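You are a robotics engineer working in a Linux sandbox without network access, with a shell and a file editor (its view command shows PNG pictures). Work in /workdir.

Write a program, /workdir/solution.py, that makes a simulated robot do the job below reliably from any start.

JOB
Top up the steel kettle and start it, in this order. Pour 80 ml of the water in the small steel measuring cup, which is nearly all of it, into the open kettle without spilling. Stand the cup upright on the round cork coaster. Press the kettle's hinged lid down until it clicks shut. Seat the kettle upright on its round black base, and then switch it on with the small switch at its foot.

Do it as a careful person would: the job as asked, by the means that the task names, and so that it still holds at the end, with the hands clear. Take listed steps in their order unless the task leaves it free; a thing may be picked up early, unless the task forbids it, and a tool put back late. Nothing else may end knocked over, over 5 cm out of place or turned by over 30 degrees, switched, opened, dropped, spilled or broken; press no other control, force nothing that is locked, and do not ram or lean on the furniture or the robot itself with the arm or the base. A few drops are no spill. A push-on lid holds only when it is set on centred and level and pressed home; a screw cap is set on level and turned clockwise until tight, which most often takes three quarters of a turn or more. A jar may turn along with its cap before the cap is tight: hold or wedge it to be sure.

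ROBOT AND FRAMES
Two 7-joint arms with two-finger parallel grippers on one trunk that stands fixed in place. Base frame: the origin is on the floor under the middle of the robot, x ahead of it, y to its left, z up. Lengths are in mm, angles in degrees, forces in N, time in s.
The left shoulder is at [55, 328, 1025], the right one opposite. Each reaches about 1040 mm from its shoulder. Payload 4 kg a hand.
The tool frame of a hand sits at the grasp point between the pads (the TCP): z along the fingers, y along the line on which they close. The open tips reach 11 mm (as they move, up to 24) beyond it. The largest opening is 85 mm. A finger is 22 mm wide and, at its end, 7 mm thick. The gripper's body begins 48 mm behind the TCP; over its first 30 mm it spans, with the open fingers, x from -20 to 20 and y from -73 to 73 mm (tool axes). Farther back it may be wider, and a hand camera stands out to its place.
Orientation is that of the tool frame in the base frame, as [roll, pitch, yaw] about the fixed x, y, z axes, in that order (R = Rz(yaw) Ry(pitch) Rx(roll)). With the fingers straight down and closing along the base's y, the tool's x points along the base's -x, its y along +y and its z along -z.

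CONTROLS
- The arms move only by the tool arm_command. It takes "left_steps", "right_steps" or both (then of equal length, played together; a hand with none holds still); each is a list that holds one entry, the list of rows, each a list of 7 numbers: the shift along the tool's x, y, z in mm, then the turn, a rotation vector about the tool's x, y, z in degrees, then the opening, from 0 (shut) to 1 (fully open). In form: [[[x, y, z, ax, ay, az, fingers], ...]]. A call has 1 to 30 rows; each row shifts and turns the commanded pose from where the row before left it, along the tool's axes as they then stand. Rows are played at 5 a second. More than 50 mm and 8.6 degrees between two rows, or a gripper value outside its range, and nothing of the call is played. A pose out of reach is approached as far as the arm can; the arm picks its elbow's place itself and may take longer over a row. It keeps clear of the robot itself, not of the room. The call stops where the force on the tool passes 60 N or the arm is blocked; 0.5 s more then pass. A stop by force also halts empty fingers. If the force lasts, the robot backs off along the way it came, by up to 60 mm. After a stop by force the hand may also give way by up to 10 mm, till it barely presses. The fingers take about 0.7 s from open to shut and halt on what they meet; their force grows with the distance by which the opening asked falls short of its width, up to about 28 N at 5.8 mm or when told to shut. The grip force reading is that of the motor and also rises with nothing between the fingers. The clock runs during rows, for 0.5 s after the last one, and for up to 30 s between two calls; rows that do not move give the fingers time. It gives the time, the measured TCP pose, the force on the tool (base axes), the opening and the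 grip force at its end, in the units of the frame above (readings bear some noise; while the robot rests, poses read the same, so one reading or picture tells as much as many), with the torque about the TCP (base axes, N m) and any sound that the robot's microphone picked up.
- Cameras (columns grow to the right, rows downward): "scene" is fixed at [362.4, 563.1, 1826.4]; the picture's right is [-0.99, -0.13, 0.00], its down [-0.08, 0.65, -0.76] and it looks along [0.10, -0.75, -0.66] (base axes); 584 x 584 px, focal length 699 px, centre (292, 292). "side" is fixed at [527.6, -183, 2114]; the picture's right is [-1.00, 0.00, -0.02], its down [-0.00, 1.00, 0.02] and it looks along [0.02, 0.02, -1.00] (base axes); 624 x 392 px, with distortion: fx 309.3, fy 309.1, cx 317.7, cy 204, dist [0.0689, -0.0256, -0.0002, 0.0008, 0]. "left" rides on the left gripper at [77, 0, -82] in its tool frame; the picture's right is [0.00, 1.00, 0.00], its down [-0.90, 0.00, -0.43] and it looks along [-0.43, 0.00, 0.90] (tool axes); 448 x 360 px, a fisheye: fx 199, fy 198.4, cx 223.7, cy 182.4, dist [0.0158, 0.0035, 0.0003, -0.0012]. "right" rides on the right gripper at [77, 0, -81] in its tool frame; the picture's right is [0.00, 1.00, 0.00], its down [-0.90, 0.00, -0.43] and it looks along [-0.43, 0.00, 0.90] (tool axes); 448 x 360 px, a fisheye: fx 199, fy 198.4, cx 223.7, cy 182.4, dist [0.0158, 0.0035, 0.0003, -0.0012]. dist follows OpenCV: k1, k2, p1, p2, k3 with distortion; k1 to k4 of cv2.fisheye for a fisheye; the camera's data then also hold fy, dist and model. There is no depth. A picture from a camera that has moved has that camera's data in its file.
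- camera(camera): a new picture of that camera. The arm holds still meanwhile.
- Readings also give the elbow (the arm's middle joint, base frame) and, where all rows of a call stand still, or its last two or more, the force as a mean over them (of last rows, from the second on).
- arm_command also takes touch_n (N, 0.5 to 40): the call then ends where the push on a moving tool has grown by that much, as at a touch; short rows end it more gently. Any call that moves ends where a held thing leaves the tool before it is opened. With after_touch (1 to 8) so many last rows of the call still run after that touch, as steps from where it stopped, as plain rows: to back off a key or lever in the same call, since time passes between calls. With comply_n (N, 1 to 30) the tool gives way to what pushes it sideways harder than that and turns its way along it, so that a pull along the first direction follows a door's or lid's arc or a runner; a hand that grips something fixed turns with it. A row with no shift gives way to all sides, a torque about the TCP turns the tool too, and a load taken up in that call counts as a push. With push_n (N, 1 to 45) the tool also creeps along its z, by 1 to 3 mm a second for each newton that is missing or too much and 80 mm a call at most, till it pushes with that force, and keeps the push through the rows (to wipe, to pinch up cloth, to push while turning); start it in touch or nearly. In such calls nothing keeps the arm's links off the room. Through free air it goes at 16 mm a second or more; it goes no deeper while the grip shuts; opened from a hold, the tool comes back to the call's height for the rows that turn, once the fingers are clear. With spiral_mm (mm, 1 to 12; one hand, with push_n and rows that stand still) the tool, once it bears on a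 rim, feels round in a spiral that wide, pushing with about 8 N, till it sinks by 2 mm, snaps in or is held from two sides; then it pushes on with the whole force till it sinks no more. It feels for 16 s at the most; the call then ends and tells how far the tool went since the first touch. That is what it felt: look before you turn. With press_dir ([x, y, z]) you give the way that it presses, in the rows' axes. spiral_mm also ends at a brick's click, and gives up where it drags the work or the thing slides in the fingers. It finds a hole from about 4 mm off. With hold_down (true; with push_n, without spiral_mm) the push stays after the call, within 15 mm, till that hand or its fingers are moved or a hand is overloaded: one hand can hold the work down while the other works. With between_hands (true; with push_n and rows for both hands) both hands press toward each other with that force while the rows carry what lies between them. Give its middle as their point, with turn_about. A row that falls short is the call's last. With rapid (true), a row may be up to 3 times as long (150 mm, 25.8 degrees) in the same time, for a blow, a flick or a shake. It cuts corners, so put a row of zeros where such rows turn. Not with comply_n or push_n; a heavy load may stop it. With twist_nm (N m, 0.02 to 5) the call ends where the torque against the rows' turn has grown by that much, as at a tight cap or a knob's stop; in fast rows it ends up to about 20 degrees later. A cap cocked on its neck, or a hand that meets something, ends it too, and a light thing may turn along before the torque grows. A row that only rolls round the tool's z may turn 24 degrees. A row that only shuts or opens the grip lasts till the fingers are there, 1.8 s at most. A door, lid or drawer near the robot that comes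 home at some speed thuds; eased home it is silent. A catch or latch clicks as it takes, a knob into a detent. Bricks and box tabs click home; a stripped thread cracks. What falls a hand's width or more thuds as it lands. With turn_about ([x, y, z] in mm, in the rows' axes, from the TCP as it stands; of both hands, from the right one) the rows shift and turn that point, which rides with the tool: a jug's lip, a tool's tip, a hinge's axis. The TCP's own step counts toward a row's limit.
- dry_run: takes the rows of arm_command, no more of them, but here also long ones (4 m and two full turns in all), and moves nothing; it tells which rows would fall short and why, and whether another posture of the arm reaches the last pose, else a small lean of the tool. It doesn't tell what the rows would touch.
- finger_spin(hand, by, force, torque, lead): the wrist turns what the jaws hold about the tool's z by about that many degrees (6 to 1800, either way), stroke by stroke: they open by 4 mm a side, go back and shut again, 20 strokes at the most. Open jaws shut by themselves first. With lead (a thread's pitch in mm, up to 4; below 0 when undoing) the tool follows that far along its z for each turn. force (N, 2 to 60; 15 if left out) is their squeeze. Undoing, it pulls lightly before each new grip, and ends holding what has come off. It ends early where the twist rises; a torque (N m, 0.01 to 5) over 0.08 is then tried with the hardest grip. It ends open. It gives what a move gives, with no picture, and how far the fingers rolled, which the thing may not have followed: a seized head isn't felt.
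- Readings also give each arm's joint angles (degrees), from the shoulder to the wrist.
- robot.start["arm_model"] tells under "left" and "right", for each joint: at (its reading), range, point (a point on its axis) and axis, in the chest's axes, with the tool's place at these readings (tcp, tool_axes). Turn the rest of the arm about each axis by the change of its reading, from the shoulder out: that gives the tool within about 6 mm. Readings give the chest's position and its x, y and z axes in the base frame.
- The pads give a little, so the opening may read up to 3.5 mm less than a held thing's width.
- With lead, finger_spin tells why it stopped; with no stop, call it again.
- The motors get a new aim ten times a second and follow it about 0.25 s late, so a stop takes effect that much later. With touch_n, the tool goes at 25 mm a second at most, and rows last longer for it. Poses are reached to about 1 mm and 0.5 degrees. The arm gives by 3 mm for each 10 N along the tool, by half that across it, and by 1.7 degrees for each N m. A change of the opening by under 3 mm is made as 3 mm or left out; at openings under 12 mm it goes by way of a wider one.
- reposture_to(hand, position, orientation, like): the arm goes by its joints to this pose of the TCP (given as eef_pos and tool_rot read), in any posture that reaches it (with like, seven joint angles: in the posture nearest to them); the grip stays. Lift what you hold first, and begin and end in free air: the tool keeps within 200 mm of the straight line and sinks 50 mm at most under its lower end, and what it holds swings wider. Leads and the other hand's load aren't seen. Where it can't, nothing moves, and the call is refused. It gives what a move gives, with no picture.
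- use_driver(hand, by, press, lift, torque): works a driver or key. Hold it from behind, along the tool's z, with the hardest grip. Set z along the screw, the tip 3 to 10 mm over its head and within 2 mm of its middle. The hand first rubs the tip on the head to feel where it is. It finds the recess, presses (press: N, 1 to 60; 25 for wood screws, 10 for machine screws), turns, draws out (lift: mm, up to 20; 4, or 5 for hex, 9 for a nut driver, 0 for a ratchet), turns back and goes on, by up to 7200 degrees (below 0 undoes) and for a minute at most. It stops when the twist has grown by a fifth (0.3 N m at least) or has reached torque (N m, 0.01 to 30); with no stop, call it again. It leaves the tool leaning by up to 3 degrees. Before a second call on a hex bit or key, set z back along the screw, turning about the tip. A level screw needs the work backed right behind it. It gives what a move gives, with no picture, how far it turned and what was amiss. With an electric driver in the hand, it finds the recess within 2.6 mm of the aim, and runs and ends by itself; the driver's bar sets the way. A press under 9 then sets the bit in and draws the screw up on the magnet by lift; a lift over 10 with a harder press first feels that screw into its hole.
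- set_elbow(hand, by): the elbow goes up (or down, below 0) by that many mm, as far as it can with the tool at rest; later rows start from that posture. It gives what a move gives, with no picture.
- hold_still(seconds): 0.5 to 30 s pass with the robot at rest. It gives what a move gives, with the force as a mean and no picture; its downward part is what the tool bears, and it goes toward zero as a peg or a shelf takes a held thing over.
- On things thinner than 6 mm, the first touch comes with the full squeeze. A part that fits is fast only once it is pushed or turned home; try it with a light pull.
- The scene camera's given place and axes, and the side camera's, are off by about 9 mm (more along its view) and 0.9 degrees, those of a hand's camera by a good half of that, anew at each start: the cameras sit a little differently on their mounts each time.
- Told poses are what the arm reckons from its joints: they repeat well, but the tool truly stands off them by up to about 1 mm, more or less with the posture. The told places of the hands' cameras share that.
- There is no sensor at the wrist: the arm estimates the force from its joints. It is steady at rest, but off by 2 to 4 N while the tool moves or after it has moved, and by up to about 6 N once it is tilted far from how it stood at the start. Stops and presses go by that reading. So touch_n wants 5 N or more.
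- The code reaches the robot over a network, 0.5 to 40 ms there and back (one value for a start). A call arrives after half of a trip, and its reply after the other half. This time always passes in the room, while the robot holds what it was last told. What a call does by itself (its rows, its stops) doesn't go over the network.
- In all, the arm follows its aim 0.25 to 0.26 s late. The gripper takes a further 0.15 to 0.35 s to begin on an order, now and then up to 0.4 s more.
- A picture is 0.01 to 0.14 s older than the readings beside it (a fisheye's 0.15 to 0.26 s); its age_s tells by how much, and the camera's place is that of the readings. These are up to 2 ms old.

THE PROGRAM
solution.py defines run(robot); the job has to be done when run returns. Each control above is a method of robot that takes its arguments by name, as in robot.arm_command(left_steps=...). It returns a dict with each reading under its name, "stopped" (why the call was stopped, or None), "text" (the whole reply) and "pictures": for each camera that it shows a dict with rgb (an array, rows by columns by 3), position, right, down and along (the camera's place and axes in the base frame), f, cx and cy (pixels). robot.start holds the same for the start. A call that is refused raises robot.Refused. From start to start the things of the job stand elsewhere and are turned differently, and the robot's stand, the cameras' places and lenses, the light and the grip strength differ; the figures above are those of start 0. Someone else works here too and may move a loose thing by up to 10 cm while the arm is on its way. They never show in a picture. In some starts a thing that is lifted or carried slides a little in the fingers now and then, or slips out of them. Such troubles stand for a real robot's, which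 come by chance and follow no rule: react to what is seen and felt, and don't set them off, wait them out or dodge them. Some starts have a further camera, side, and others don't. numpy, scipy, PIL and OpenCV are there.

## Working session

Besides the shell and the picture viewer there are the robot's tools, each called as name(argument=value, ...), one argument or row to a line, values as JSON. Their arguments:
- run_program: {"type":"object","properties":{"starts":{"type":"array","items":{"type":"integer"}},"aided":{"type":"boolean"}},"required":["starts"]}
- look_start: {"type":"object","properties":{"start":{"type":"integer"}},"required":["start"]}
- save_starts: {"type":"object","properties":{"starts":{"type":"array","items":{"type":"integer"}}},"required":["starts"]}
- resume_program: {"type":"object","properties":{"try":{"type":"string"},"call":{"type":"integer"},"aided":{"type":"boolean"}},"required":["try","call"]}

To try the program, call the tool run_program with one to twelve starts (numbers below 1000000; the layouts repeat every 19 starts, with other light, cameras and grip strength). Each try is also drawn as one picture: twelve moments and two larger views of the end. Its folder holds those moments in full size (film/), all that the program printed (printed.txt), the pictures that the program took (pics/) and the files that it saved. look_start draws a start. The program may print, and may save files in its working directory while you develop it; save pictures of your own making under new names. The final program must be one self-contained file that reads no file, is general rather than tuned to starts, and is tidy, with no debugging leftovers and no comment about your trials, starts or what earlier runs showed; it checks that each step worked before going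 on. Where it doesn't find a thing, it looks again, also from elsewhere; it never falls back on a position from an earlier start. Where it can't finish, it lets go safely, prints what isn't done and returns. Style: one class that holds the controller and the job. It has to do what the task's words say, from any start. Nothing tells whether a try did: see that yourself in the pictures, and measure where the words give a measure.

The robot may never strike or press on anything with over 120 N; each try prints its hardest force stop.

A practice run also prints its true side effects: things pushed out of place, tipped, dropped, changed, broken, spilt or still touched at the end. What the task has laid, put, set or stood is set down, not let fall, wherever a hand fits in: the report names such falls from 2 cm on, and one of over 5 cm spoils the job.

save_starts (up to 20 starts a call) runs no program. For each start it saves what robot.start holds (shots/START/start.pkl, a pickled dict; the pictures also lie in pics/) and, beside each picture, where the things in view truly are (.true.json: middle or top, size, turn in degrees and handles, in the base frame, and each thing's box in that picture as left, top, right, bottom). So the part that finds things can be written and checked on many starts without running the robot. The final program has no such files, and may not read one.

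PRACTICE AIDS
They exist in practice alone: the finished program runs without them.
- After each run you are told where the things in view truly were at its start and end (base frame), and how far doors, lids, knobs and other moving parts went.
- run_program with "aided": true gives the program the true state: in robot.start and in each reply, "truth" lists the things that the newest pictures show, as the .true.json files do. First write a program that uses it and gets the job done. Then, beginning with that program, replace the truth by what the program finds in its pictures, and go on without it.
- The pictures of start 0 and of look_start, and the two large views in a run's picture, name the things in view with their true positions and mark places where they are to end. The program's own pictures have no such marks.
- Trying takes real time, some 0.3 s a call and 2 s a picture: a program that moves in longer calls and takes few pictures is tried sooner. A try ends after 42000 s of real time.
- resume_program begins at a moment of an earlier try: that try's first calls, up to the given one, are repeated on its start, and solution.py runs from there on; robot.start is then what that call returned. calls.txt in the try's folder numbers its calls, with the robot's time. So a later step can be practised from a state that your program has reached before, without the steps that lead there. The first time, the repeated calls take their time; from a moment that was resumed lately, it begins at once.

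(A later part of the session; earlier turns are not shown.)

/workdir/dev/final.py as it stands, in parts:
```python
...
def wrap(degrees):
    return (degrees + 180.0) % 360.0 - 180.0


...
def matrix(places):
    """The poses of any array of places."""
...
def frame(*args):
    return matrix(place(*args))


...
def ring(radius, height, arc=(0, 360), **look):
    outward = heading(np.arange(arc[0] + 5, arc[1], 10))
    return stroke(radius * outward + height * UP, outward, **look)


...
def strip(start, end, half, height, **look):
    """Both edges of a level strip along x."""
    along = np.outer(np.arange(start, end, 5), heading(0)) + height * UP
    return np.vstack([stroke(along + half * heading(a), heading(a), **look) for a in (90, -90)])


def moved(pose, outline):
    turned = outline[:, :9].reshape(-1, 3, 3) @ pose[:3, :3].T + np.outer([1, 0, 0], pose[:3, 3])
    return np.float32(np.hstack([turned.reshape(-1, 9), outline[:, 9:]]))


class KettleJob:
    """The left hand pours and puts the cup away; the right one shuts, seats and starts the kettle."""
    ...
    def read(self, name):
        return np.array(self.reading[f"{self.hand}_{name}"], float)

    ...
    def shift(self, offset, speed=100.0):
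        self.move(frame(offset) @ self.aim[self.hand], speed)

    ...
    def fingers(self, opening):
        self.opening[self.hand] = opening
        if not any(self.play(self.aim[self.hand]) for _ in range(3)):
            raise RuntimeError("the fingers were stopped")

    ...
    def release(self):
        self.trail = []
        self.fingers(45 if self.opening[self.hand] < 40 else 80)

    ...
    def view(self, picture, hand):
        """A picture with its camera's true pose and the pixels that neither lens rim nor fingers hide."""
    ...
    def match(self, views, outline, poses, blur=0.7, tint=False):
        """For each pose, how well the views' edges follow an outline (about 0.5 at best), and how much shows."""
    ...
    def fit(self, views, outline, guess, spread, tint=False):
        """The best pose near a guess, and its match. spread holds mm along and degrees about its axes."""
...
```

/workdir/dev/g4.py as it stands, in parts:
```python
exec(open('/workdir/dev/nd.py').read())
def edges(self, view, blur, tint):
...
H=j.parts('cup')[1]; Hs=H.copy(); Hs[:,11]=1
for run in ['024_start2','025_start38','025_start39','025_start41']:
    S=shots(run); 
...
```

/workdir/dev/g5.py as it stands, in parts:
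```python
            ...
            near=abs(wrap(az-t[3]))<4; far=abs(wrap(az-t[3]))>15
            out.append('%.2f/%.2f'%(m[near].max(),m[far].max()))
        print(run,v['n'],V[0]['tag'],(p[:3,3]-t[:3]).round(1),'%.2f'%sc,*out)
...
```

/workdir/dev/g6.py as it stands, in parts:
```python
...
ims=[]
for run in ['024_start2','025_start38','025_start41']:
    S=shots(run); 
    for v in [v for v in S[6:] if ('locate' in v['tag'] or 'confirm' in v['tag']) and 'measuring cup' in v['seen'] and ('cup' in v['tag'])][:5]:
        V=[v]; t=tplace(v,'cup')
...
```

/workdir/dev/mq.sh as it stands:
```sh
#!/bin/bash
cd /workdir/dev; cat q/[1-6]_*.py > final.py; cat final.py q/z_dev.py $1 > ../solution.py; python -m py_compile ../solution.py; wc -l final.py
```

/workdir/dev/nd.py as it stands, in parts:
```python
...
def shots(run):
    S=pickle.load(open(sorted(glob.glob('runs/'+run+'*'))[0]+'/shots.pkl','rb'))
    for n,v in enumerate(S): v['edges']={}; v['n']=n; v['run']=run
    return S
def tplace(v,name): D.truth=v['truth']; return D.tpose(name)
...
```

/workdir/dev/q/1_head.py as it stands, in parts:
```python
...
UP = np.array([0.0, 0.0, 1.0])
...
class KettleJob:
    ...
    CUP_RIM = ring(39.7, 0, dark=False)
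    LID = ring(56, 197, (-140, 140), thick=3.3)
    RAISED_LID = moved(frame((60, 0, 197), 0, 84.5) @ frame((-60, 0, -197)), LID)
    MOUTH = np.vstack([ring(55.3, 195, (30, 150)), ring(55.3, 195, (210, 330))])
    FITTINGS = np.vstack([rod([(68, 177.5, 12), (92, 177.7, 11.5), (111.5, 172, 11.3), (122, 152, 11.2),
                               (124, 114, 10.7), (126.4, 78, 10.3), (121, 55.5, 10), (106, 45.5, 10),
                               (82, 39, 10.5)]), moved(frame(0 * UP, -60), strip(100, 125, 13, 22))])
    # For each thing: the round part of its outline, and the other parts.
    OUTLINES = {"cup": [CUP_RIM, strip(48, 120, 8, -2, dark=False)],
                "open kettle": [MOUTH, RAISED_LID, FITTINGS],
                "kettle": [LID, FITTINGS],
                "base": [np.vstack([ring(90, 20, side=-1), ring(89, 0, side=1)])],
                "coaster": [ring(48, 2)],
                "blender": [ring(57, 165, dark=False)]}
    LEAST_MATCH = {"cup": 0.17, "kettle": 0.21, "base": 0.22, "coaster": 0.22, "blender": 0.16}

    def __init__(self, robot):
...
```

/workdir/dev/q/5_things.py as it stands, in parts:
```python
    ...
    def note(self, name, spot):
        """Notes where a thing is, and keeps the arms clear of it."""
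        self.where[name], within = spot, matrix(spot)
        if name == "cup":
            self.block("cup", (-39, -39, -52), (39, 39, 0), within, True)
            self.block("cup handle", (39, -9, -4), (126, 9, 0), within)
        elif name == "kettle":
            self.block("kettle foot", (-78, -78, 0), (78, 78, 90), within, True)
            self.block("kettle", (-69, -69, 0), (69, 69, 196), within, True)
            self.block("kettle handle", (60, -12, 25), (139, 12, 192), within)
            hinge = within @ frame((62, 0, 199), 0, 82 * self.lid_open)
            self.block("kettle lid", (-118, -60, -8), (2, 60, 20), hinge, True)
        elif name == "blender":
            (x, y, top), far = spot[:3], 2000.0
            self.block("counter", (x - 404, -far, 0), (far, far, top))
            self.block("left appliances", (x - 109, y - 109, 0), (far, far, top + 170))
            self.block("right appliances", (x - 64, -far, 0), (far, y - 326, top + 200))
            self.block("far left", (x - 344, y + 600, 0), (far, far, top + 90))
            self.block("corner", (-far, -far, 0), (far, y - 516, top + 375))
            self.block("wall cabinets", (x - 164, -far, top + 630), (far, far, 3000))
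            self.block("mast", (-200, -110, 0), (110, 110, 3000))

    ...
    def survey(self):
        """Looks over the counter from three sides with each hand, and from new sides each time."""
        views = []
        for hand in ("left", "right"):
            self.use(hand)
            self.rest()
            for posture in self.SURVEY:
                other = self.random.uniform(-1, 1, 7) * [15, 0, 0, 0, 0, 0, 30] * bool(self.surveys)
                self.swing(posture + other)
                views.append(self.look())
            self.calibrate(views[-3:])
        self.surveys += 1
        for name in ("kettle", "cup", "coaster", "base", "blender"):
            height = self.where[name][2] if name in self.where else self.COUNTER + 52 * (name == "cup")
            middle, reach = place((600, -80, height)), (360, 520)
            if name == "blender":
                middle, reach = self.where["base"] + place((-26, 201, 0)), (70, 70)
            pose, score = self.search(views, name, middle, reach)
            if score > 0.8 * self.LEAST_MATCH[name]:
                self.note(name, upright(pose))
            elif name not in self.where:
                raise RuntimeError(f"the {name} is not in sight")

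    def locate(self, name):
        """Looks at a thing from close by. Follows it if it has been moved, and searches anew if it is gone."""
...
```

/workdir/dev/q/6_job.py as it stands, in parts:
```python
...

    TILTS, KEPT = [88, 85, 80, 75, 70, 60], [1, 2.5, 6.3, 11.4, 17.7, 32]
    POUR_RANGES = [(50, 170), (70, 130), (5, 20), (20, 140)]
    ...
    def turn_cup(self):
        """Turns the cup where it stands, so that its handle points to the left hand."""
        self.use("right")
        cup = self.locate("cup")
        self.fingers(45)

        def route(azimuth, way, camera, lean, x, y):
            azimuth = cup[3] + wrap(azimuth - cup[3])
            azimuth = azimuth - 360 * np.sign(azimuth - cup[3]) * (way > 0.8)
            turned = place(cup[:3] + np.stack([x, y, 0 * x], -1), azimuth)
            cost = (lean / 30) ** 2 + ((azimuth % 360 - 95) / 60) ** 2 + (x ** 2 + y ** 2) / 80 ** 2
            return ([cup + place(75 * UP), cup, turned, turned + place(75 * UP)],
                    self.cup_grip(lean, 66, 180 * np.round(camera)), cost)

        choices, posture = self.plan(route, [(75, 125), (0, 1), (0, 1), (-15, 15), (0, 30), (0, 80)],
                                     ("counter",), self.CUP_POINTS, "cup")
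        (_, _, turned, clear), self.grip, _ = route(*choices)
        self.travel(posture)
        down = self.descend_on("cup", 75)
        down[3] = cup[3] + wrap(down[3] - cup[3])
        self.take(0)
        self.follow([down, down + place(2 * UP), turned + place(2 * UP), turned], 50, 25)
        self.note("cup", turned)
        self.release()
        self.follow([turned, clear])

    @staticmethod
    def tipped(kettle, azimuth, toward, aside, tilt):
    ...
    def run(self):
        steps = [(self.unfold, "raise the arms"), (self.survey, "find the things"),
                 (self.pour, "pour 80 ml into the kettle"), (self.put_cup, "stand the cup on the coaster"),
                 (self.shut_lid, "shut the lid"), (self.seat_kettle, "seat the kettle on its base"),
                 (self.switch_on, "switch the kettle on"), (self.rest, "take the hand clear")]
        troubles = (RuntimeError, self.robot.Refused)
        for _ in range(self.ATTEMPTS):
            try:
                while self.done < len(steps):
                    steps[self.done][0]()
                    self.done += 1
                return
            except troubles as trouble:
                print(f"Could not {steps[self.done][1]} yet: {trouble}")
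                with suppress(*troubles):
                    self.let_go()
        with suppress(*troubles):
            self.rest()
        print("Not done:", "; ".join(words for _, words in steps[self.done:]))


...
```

View /workdir/dev/a.jpg

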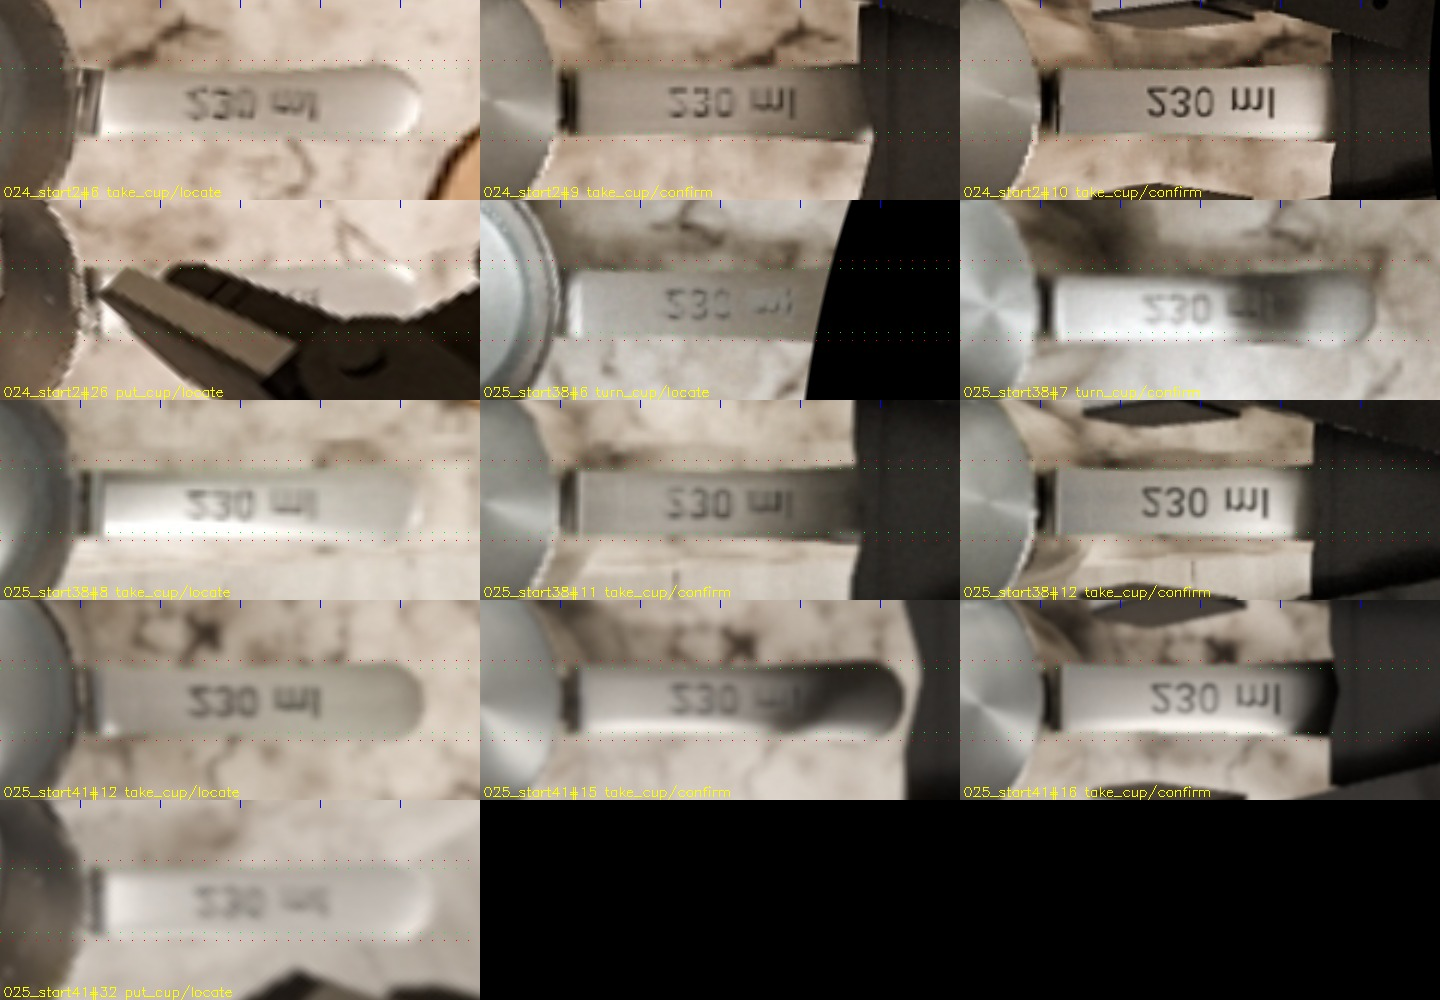

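```bash
cd /workdir; cat > dev/g7.py <<'E'
exec(open('/workdir/dev/nd.py').read())
def edges(self, view, blur, tint):
    if (blur, tint) not in view["edges"]:
        red, green, blue = cv2.split(view["rgb"].astype(np.float32))
        sl=[]
        for shade in ((red + green + blue) / 3, -{0:0,1:400,2:900,3:900,4:1500}[tint] * (blue - red) / (red + green + blue + 60)):
            dy, dx = np.gradient(cv2.GaussianBlur(shade, None, 0.5 + blur / 4)); sl.append(dx+1j*dy)
        size=np.hypot(*np.abs(sl))+9
        both=(sl[0]**2+sl[1]**2)/size**2*view['free']
        slope=sl[1]/(np.abs(sl[1])+9)*view['free']
        field = np.dstack([slope.real, slope.imag, both.real, both.imag, view["free"]])
        view["edges"][blur, tint] = cv2.GaussianBlur(field.astype(np.float32), None, blur)
    return view["edges"][blur, tint]
KettleJob.edges=edges
def hd(half,dark): return np.vstack([strip(48,116,half,-2,dark=dark),moved(frame((116,0,0)),ring(9.7,-2,(-90,90),dark=dark)[1::3])])
var=[('u8',strip(48,120,8,-2,dark=False),0),('u9',hd(9,False),0),('j400',hd(9,False),1),('j900',hd(9,False),2),('t900',hd(9,True),2),('u+t',np.vstack([hd(9,False),hd(9,True)]),1),('j+t9',np.vstack([hd(9,False),hd(9,True)]),2)]
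print([v[0] for v in var])
for run in ['024_start2','025_start38','025_start39','025_start41']:
    S=shots(run); 
    for V in [S[:6]]+[[v] for v in S[6:] if ('locate' in v['tag'] or 'confirm' in v['tag']) and 'measuring cup' in v['seen'] and ('cup' in v['tag'])][:5]:
        v=V[-1]; t=tplace(v,'cup'); az=np.arange(0,360,1.); out=[]
        p,sc=j.fit(V,j.CUP_RIM,matrix(t),(3,3,0,0,0,0))
        for nm,H_,tint in var:
            m=j.match(V,H_,frame(p[:3,3],az),0.7,tint)[0]
            near=abs(wrap(az-t[3]))<4; far=abs(wrap(az-t[3]))>15
            out.append('%.2f/%.2f'%(m[near].max(),m[far].max()))
        print(run[-2:],'%2d'%v['n'],'%-17s'%v['tag'],*out)
E
python dev/g7.py
```

```text
['u8', 'u9', 'j400', 'j900', 't900', 'u+t', 'j+t9']
t2  5 survey            0.24/0.04 0.24/0.05 0.24/0.05 0.25/0.05 -0.03/0.08 0.08/0.04 0.06/0.06
t2  6 take_cup/locate   0.09/0.06 0.06/0.05 0.07/0.05 0.09/0.06 0.14/0.09 0.08/0.05 0.11/0.05
t2  9 take_cup/confirm  0.05/0.11 0.04/0.09 0.04/0.09 0.05/0.09 0.07/0.18 0.03/0.10 0.05/0.13
t2 10 take_cup/confirm  0.13/0.14 0.08/0.12 0.09/0.12 0.11/0.13 0.17/0.13 0.10/0.11 0.14/0.13
t2 26 put_cup/locate    0.01/0.05 0.01/0.05 0.01/0.06 0.01/0.06 0.02/0.08 0.01/0.05 0.01/0.05
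38  5 survey            0.31/0.16 0.31/0.14 0.32/0.14 0.32/0.14 -0.08/0.08 0.11/0.08 0.08/0.09
38  6 turn_cup/locate   0.15/0.13 0.10/0.10 0.11/0.11 0.12/0.12 0.13/0.10 0.08/0.06 0.10/0.08
38  7 turn_cup/confirm  0.30/0.03 0.23/0.03 0.24/0.03 0.27/0.03 0.27/0.07 0.19/0.04 0.25/0.05
38  8 take_cup/locate   0.17/0.11 0.14/0.10 0.15/0.10 0.19/0.09 0.29/0.12 0.16/0.09 0.24/0.11
38 11 take_cup/confirm  0.07/0.10 0.06/0.10 0.06/0.10 0.07/0.09 0.08/0.10 0.05/0.07 0.07/0.09
38 12 take_cup/confirm  0.13/0.16 0.09/0.16 0.09/0.16 0.11/0.17 0.15/0.14 0.09/0.10 0.13/0.11
39  5 survey            0.18/0.17 0.17/0.14 0.17/0.14 0.19/0.15 0.14/0.09 0.12/0.07 0.15/0.08
41  5 survey            0.15/0.04 0.15/0.03 0.16/0.03 0.18/0.03 0.18/0.03 0.12/0.03 0.17/0.03
41 12 take_cup/locate   0.07/0.07 0.10/0.08 0.11/0.08 0.15/0.08 0.20/0.09 0.11/0.05 0.17/0.07
41 15 take_cup/confirm  0.09/0.11 0.07/0.09 0.07/0.09 0.09/0.09 0.13/0.12 0.08/0.06 0.11/0.08
41 16 take_cup/confirm  0.12/0.18 0.08/0.14 0.08/0.14 0.10/0.14 0.15/0.14 0.08/0.07 0.12/0.10
41 32 put_cup/locate    0.07/0.06 0.07/0.09 0.07/0.09 0.09/0.09 0.19/0.08 0.09/0.07 0.14/0.08
```

```bash
cd /workdir; cat dev/x1.py; grep -n "plan\|STOP" runs/025_start41/log.txt | cut -c1-200; cat > dev/g8.py <<'E'
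exec(open('/workdir/dev/nd.py').read())
S=shots('025_start41')
for v in S:
    k=[n for n in v['seen'] if 'salt' in n]
    print(v['n'],v['tag'],v['hand'],round(v['t']),v['tool'][:3,3].round(),[v['truth'][n]['centre'] for n in k]) if 22<v['n']<35 or (k and v['n']<23) else 0
print({n:(t['centre'],t['size']) for n,t in S[-1]['truth'].items() if 'centre' in t and t['centre'][1]>150})
E
python dev/g8.py
```

```text
class Exp(Dev):
    def pouring_way(s,cup,azimuth,lip,*a):
        s.lip=lip; return super().pouring_way(cup,azimuth,lip,*a)
    def pour(s):
        t=[62,68,74][int(s.where['coaster'][0]+s.where['cup'][0])%3]; s.TILTS=[t]*6; print('last tilt',t); super().pour()
    def put_cup(s):
        if s.trail:
            c=s.held(); up=c[:3]+[0,40,-20]; t=c[3]+s.lip
            s.follow([place(c[:3],c[3],0,t),place(up,c[3],0,t),place(up,c[3],100,t)],80,20); s.call('hold_still',seconds=3); s.follow([place(up,c[3],100,t),place(up,c[3],0,t)])
        super().put_cup()
def run(robot):
    d=Exp(robot)
    try: d.run()
    finally: d.finish()
12: 100.0 plan take_cup/locate 0.01 [-42.  12.  29.] {}
16: 105.9 plan pour/take_cup 0.39 [50. 88. 89.  7. 69.] {'kettle': 24, 'left appliances': 24}
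22: 124.4 plan pour 0.28 [92. 82.  8. 57.] {'kettle': 24}
35: 174.8 plan put_cup 0.45 [120.] {'left appliances': 22}
39: 185.2 STOP put_cup stopped in row 4 (left hand): the force on the tool changed by as much as was asked; the commanded pose now li
40: 187.8 plan put_cup/locate 0.01 [-13.  15. 347.] {}
43: 203.7 plan shut_lid/locate 0.01 [ 10.  30. 180.] {}
45: 207.5 plan shut_lid 0.22 [ 1. 40.  5. -1.] {'kettle lid': 23}
47: 219.6 STOP shut_lid/press stopped in row 15 (right hand): the force on the tool changed by as much as was asked; the commanded pose now 
49: 222.6 plan shut_lid/locate 0.00 [  0.  27. 183.] {}
52: 226.6 plan seat_kettle/locate 0.00 [  2.  27. 181.] {}
54: 229.3 plan seat_kettle/turn_kettle 0.17 [290.   5.] {}
56: 247.5 plan seat_kettle/locate 0.01 [-15.  15. 202.] {}
59: 259.0 plan seat_kettle/locate 0.00 [ -1.  30. 240.] {}
61: 264.5 plan seat_kettle 0.51 [  4.  14. 216.   1.  80. 137.] {'left appliances': 14}
66: 305.8 STOP seat_kettle stopped in row 24 (right hand): the force on the tool changed by as much as was asked; the commanded pose now 
67: 311.8 plan seat_kettle/locate 0.00 [ -2.  30. 174.] {}
69: 323.1 plan switch_on 0.18 [-115.   40.   31.] {}
71: 335.3 STOP switch_on/press stopped in row 16 (right hand): the force on the tool changed by as much as was asked; the commanded pose now 
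0 survey left 24 [ 328.  328. 1293.] [[425.0, 485.0, 955.0]]
3 survey right 39 [ 328. -329. 1293.] [[425.0, 485.0, 955.0]]
4 survey right 44 [ 439. -275. 1321.] [[425.0, 485.0, 955.0]]
5 survey right 51 [ 357. -135. 1309.] [[425.0, 485.0, 955.0]]
6 survey left 59 [ 325.  374. 1293.] [[425.0, 485.0, 955.0]]
9 survey right 79 [ 320. -261. 1294.] [[425.0, 485.0, 955.0]]
10 survey right 83 [ 430. -230. 1321.] [[425.0, 485.0, 955.0]]
11 survey right 90 [ 316.  -85. 1309.] [[425.0, 485.0, 955.0]]
23 pour/watch right 138 [ 537. -247. 1193.] []
24 pour left 138 [ 537. -247. 1193.] []
25 pour right 138 [ 537. -247. 1193.] []
26 pour/check_grip left 160 [ 558. -117. 1188.] []
27 put_cup/watch left 175 [ 558.  -76. 1160.] []
28 put_cup/watch right 175 [ 558.  -76. 1160.] []
29 put_cup/check_grip left 180 [ 462.  364. 1038.] [[430.0, 475.0, 955.0]]
30 put_cup/watch left 180 [ 462.  364. 1038.] [[430.0, 475.0, 955.0]]
31 put_cup/watch right 180 [ 462.  364. 1038.] [[430.0, 475.0, 955.0]]
32 put_cup/locate left 200 [ 369.  257. 1061.] [[430.0, 475.0, 955.0]]
33 put_cup right 200 [ 369.  257. 1061.] [[430.0, 475.0, 955.0]]
34 shut_lid/locate right 205 [ 338. -325. 1232.] [[430.0, 475.0, 955.0]]
{'measuring cup': ([382.0, 283.0, 945.0], [165.0, 78.0, 52.0]), 'cork coaster': ([407.0, 248.0, 917.0], [96.0, 96.0, 5.0]), 'knotted salt sachet': ([430.0, 475.0, 955.0], [65.0, 55.0, 82.0]), 'crumpled freezer bag': ([520.0, 640.0, 931.0], [120.0, 150.0, 25.0])}
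```

```bash
cd /workdir; ls runs/025_start41 runs/025_start41/film; sed -n 1,5p runs/025_start41/calls.txt | cut -c1-250; awk 'NR>40 && NR<100' runs/025_start41/calls.txt | cut -c1-110 | head -70
```

```text
runs/025_start41:
calls.txt
film
film.png
log.txt
pics
printed.txt
shots.pkl
solution.py

runs/025_start41/film:
00_0s.png
01_28s.png
02_47s.png
03_71s.png
04_90s.png
05_113s.png
06_149s.png
07_180s.png
08_216s.png
09_256s.png
10_306s.png
11_343s.png
1 1.9 s arm_command
2 3.2 s arm_command
3 11.6 s reposture_to
4 13.5 s arm_command
5 14.8 s arm_command
41 90.0 s camera
42 99.3 s reposture_to
43 100.0 s arm_command
44 103.4 s reposture_to
45 103.5 s camera
46 103.8 s camera
47 103.8 s camera
48 105.9 s arm_command
49 110.1 s reposture_to
50 113.5 s reposture_to
51 116.8 s reposture_to
52 116.8 s camera
53 119.9 s arm_command
54 119.9 s camera
55 121.3 s arm_command
56 122.4 s arm_command
57 124.4 s hold_still
58 124.5 s camera
59 129.8 s arm_command
60 131.8 s hold_still
61 131.8 s camera
62 131.9 s camera
63 131.9 s camera
64 135.2 s arm_command
65 137.8 s arm_command
66 137.8 s camera
67 137.8 s camera
68 137.8 s camera
69 138.6 s camera
70 138.7 s camera
71 143.8 s arm_command
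72 148.9 s arm_command
73 153.4 s hold_still
74 157.7 s arm_command
75 160.2 s arm_command
76 160.2 s camera
77 167.0 s arm_command
78 170.5 s hold_still
79 174.8 s arm_command
80 174.8 s camera
81 174.9 s camera
82 180.4 s arm_command
83 180.5 s camera
84 180.5 s camera
85 180.5 s camera
86 183.8 s arm_command
87 185.2 s arm_command
88 186.3 s arm_command
89 187.8 s arm_command
90 189.2 s arm_command
91 192.0 s reposture_to
92 194.8 s reposture_to
93 197.6 s reposture_to
94 200.1 s reposture_to
95 200.1 s camera
96 200.3 s camera
97 202.9 s reposture_to
98 203.7 s arm_command
99 205.1 s reposture_to
```

```bash
cd /workdir; python - <<'E'
import cv2,numpy as np
ims=[cv2.imread('runs/025_start41/film/'+f) for f in ('04_90s.png','05_113s.png','06_149s.png','07_180s.png')]
print(ims[0].shape)
cv2.imwrite('dev/a.jpg',np.vstack([np.hstack(ims[:2]),np.hstack(ims[2:])]))
E
cat > dev/g9.py <<'E'
exec(open('/workdir/dev/nd.py').read())
S=shots('025_start41')
for v in S[11:31]:
    t=v['truth']['knotted salt sachet']
    print(v['n'],v['tag'],v['hand'],round(v['t']),v['read']['left_eef_pos'],v['read']['left_elbow'],'salt' in ''.join(v['seen']),t['centre'],t['yaw'],t.get('tilt'))
E
python dev/g9.py
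```

```text
(400, 640, 3)
11 survey right 90 [328.3, 328.9, 1293.0] [-170.1, 336.1, 1376.9] True [425.0, 485.0, 955.0] 180.0 0
12 take_cup/locate left 103 [349.2, -83.9, 1045.6] [179.1, 222.0, 1414.1] False [425.0, 485.0, 955.0] 180.0 0
13 take_cup/watch left 103 [349.2, -83.9, 1045.6] [179.1, 222.0, 1414.1] False [425.0, 485.0, 955.0] 180.0 0
14 take_cup/watch right 103 [349.2, -83.9, 1045.6] [179.1, 222.0, 1414.1] False [425.0, 485.0, 955.0] 180.0 0
15 take_cup/confirm left 117 [428.8, -78.6, 1022.4] [360.0, 288.1, 1316.9] False [425.0, 485.0, 955.0] 180.0 0
16 take_cup/confirm left 120 [428.6, -79.0, 963.3] [378.0, 288.7, 1297.0] False [425.0, 485.0, 955.0] 180.0 0
17 take_cup/check_grip left 124 [428.6, -78.6, 977.8] [372.9, 289.9, 1304.0] False [425.0, 485.0, 955.0] 180.0 0
18 pour/check_grip left 132 [559.1, -116.6, 1186.1] [281.2, 282.9, 1380.0] False [425.0, 485.0, 955.0] 180.0 0
19 pour/watch left 132 [559.1, -116.6, 1186.1] [281.2, 282.9, 1380.0] False [425.0, 485.0, 955.0] 180.0 0
20 pour/watch right 132 [559.1, -116.6, 1186.1] [281.2, 282.9, 1380.0] False [425.0, 485.0, 955.0] 180.0 0
21 pour/check_grip left 138 [536.7, -246.8, 1193.2] [249.9, 227.8, 1386.0] False [425.0, 485.0, 955.0] 180.0 0
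22 pour/watch left 138 [536.7, -246.8, 1193.2] [249.9, 227.8, 1386.0] False [425.0, 485.0, 955.0] 180.0 0
23 pour/watch right 138 [536.7, -246.8, 1193.2] [249.9, 227.8, 1386.0] False [425.0, 485.0, 955.0] 180.0 0
24 pour left 138 [536.7, -246.8, 1193.2] [249.9, 227.8, 1386.0] False [425.0, 485.0, 955.0] 180.0 0
25 pour right 138 [536.7, -246.8, 1193.2] [249.9, 227.8, 1386.0] False [425.0, 485.0, 955.0] 180.0 0
26 pour/check_grip left 160 [558.4, -116.9, 1187.8] [280.9, 305.0, 1382.1] False [425.0, 485.0, 955.0] 180.0 0
27 put_cup/watch left 175 [557.9, -75.6, 1159.7] [306.0, 396.2, 1360.0] False [425.0, 485.0, 955.0] 180.0 0
28 put_cup/watch right 175 [557.9, -75.6, 1159.7] [306.0, 396.2, 1360.0] False [425.0, 485.0, 955.0] 180.0 0
29 put_cup/check_grip left 180 [461.6, 363.8, 1037.6] [66.9, 575.0, 1367.1] True [430.0, 475.0, 955.0] -180.0 0
30 put_cup/watch left 180 [461.6, 363.8, 1037.6] [66.9, 575.0, 1367.1] True [430.0, 475.0, 955.0] -180.0 0
```

View /workdir/dev/a.jpg

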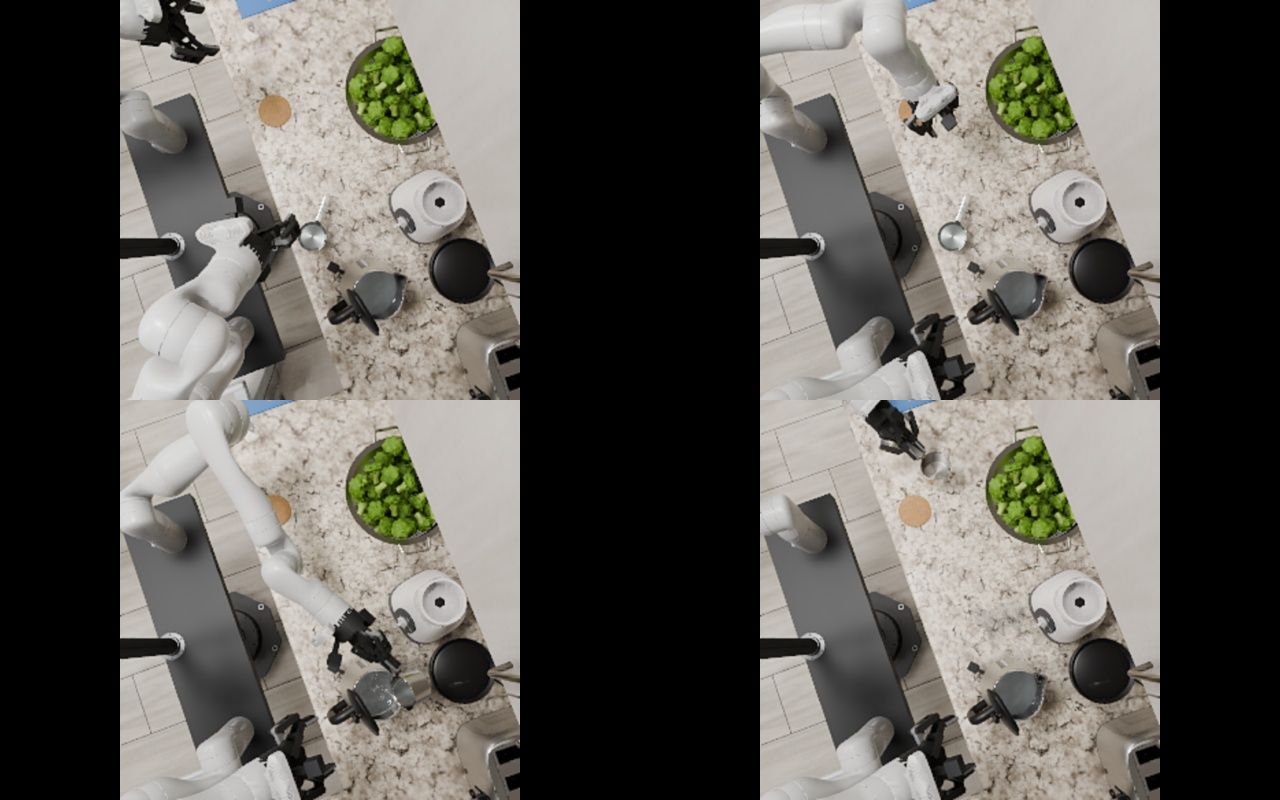

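```bash
cd /workdir; python - <<'E'
def sub(p,a,b):
    s=open(p).read(); assert s.count(a)==1,(p,a,s.count(a)); open(p,'w').write(s.replace(a,b))
T='dev/q/5_things.py'; J='dev/q/6_job.py'; H='dev/q/1_head.py'
sub(T,'(x - 344, y + 600, 0), (far, far, top + 90)','(x - 354, y + 590, 0), (far, far, top + 100)')
sub(T,'score > 0.8 * self.LEAST_MATCH[name]','score > self.LEAST_MATCH[name]')
sub(J,'[88, 85, 80, 75, 70, 60], [1, 2.5, 6.3, 11.4, 17.7, 32]','[88, 85, 80, 74, 68, 60], [2, 3.8, 7.6, 14, 22, 34]')
sub(J,'''        troubles = (RuntimeError, self.robot.Refused)
        for _ in range(self.ATTEMPTS):
            try:
''','''        troubles, setbacks = (RuntimeError, self.robot.Refused), []
        while len(setbacks) < self.ATTEMPTS:
            try:
                if self.done > 1 and setbacks[-2:] == [self.done] * 2:
                    self.survey()
''')
sub(J,'''yet: {trouble}")
''','''yet: {trouble}")
                setbacks.append(self.done)
''')
sub(J,'''        self.release()
        self.shift(55 * UP, 60)
        cup = self.locate("cup")''','''        self.release()
        self.shift(55 * UP, 60)
        self.fingers(85)
        cup = self.locate("cup")''')
sub(H,'strip(48, 120, 8, -2, dark=False)','strip(48, 120, 8.7, -2, dark=False)')
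E
dev/mq.sh
```

```text
1022 final.py
```

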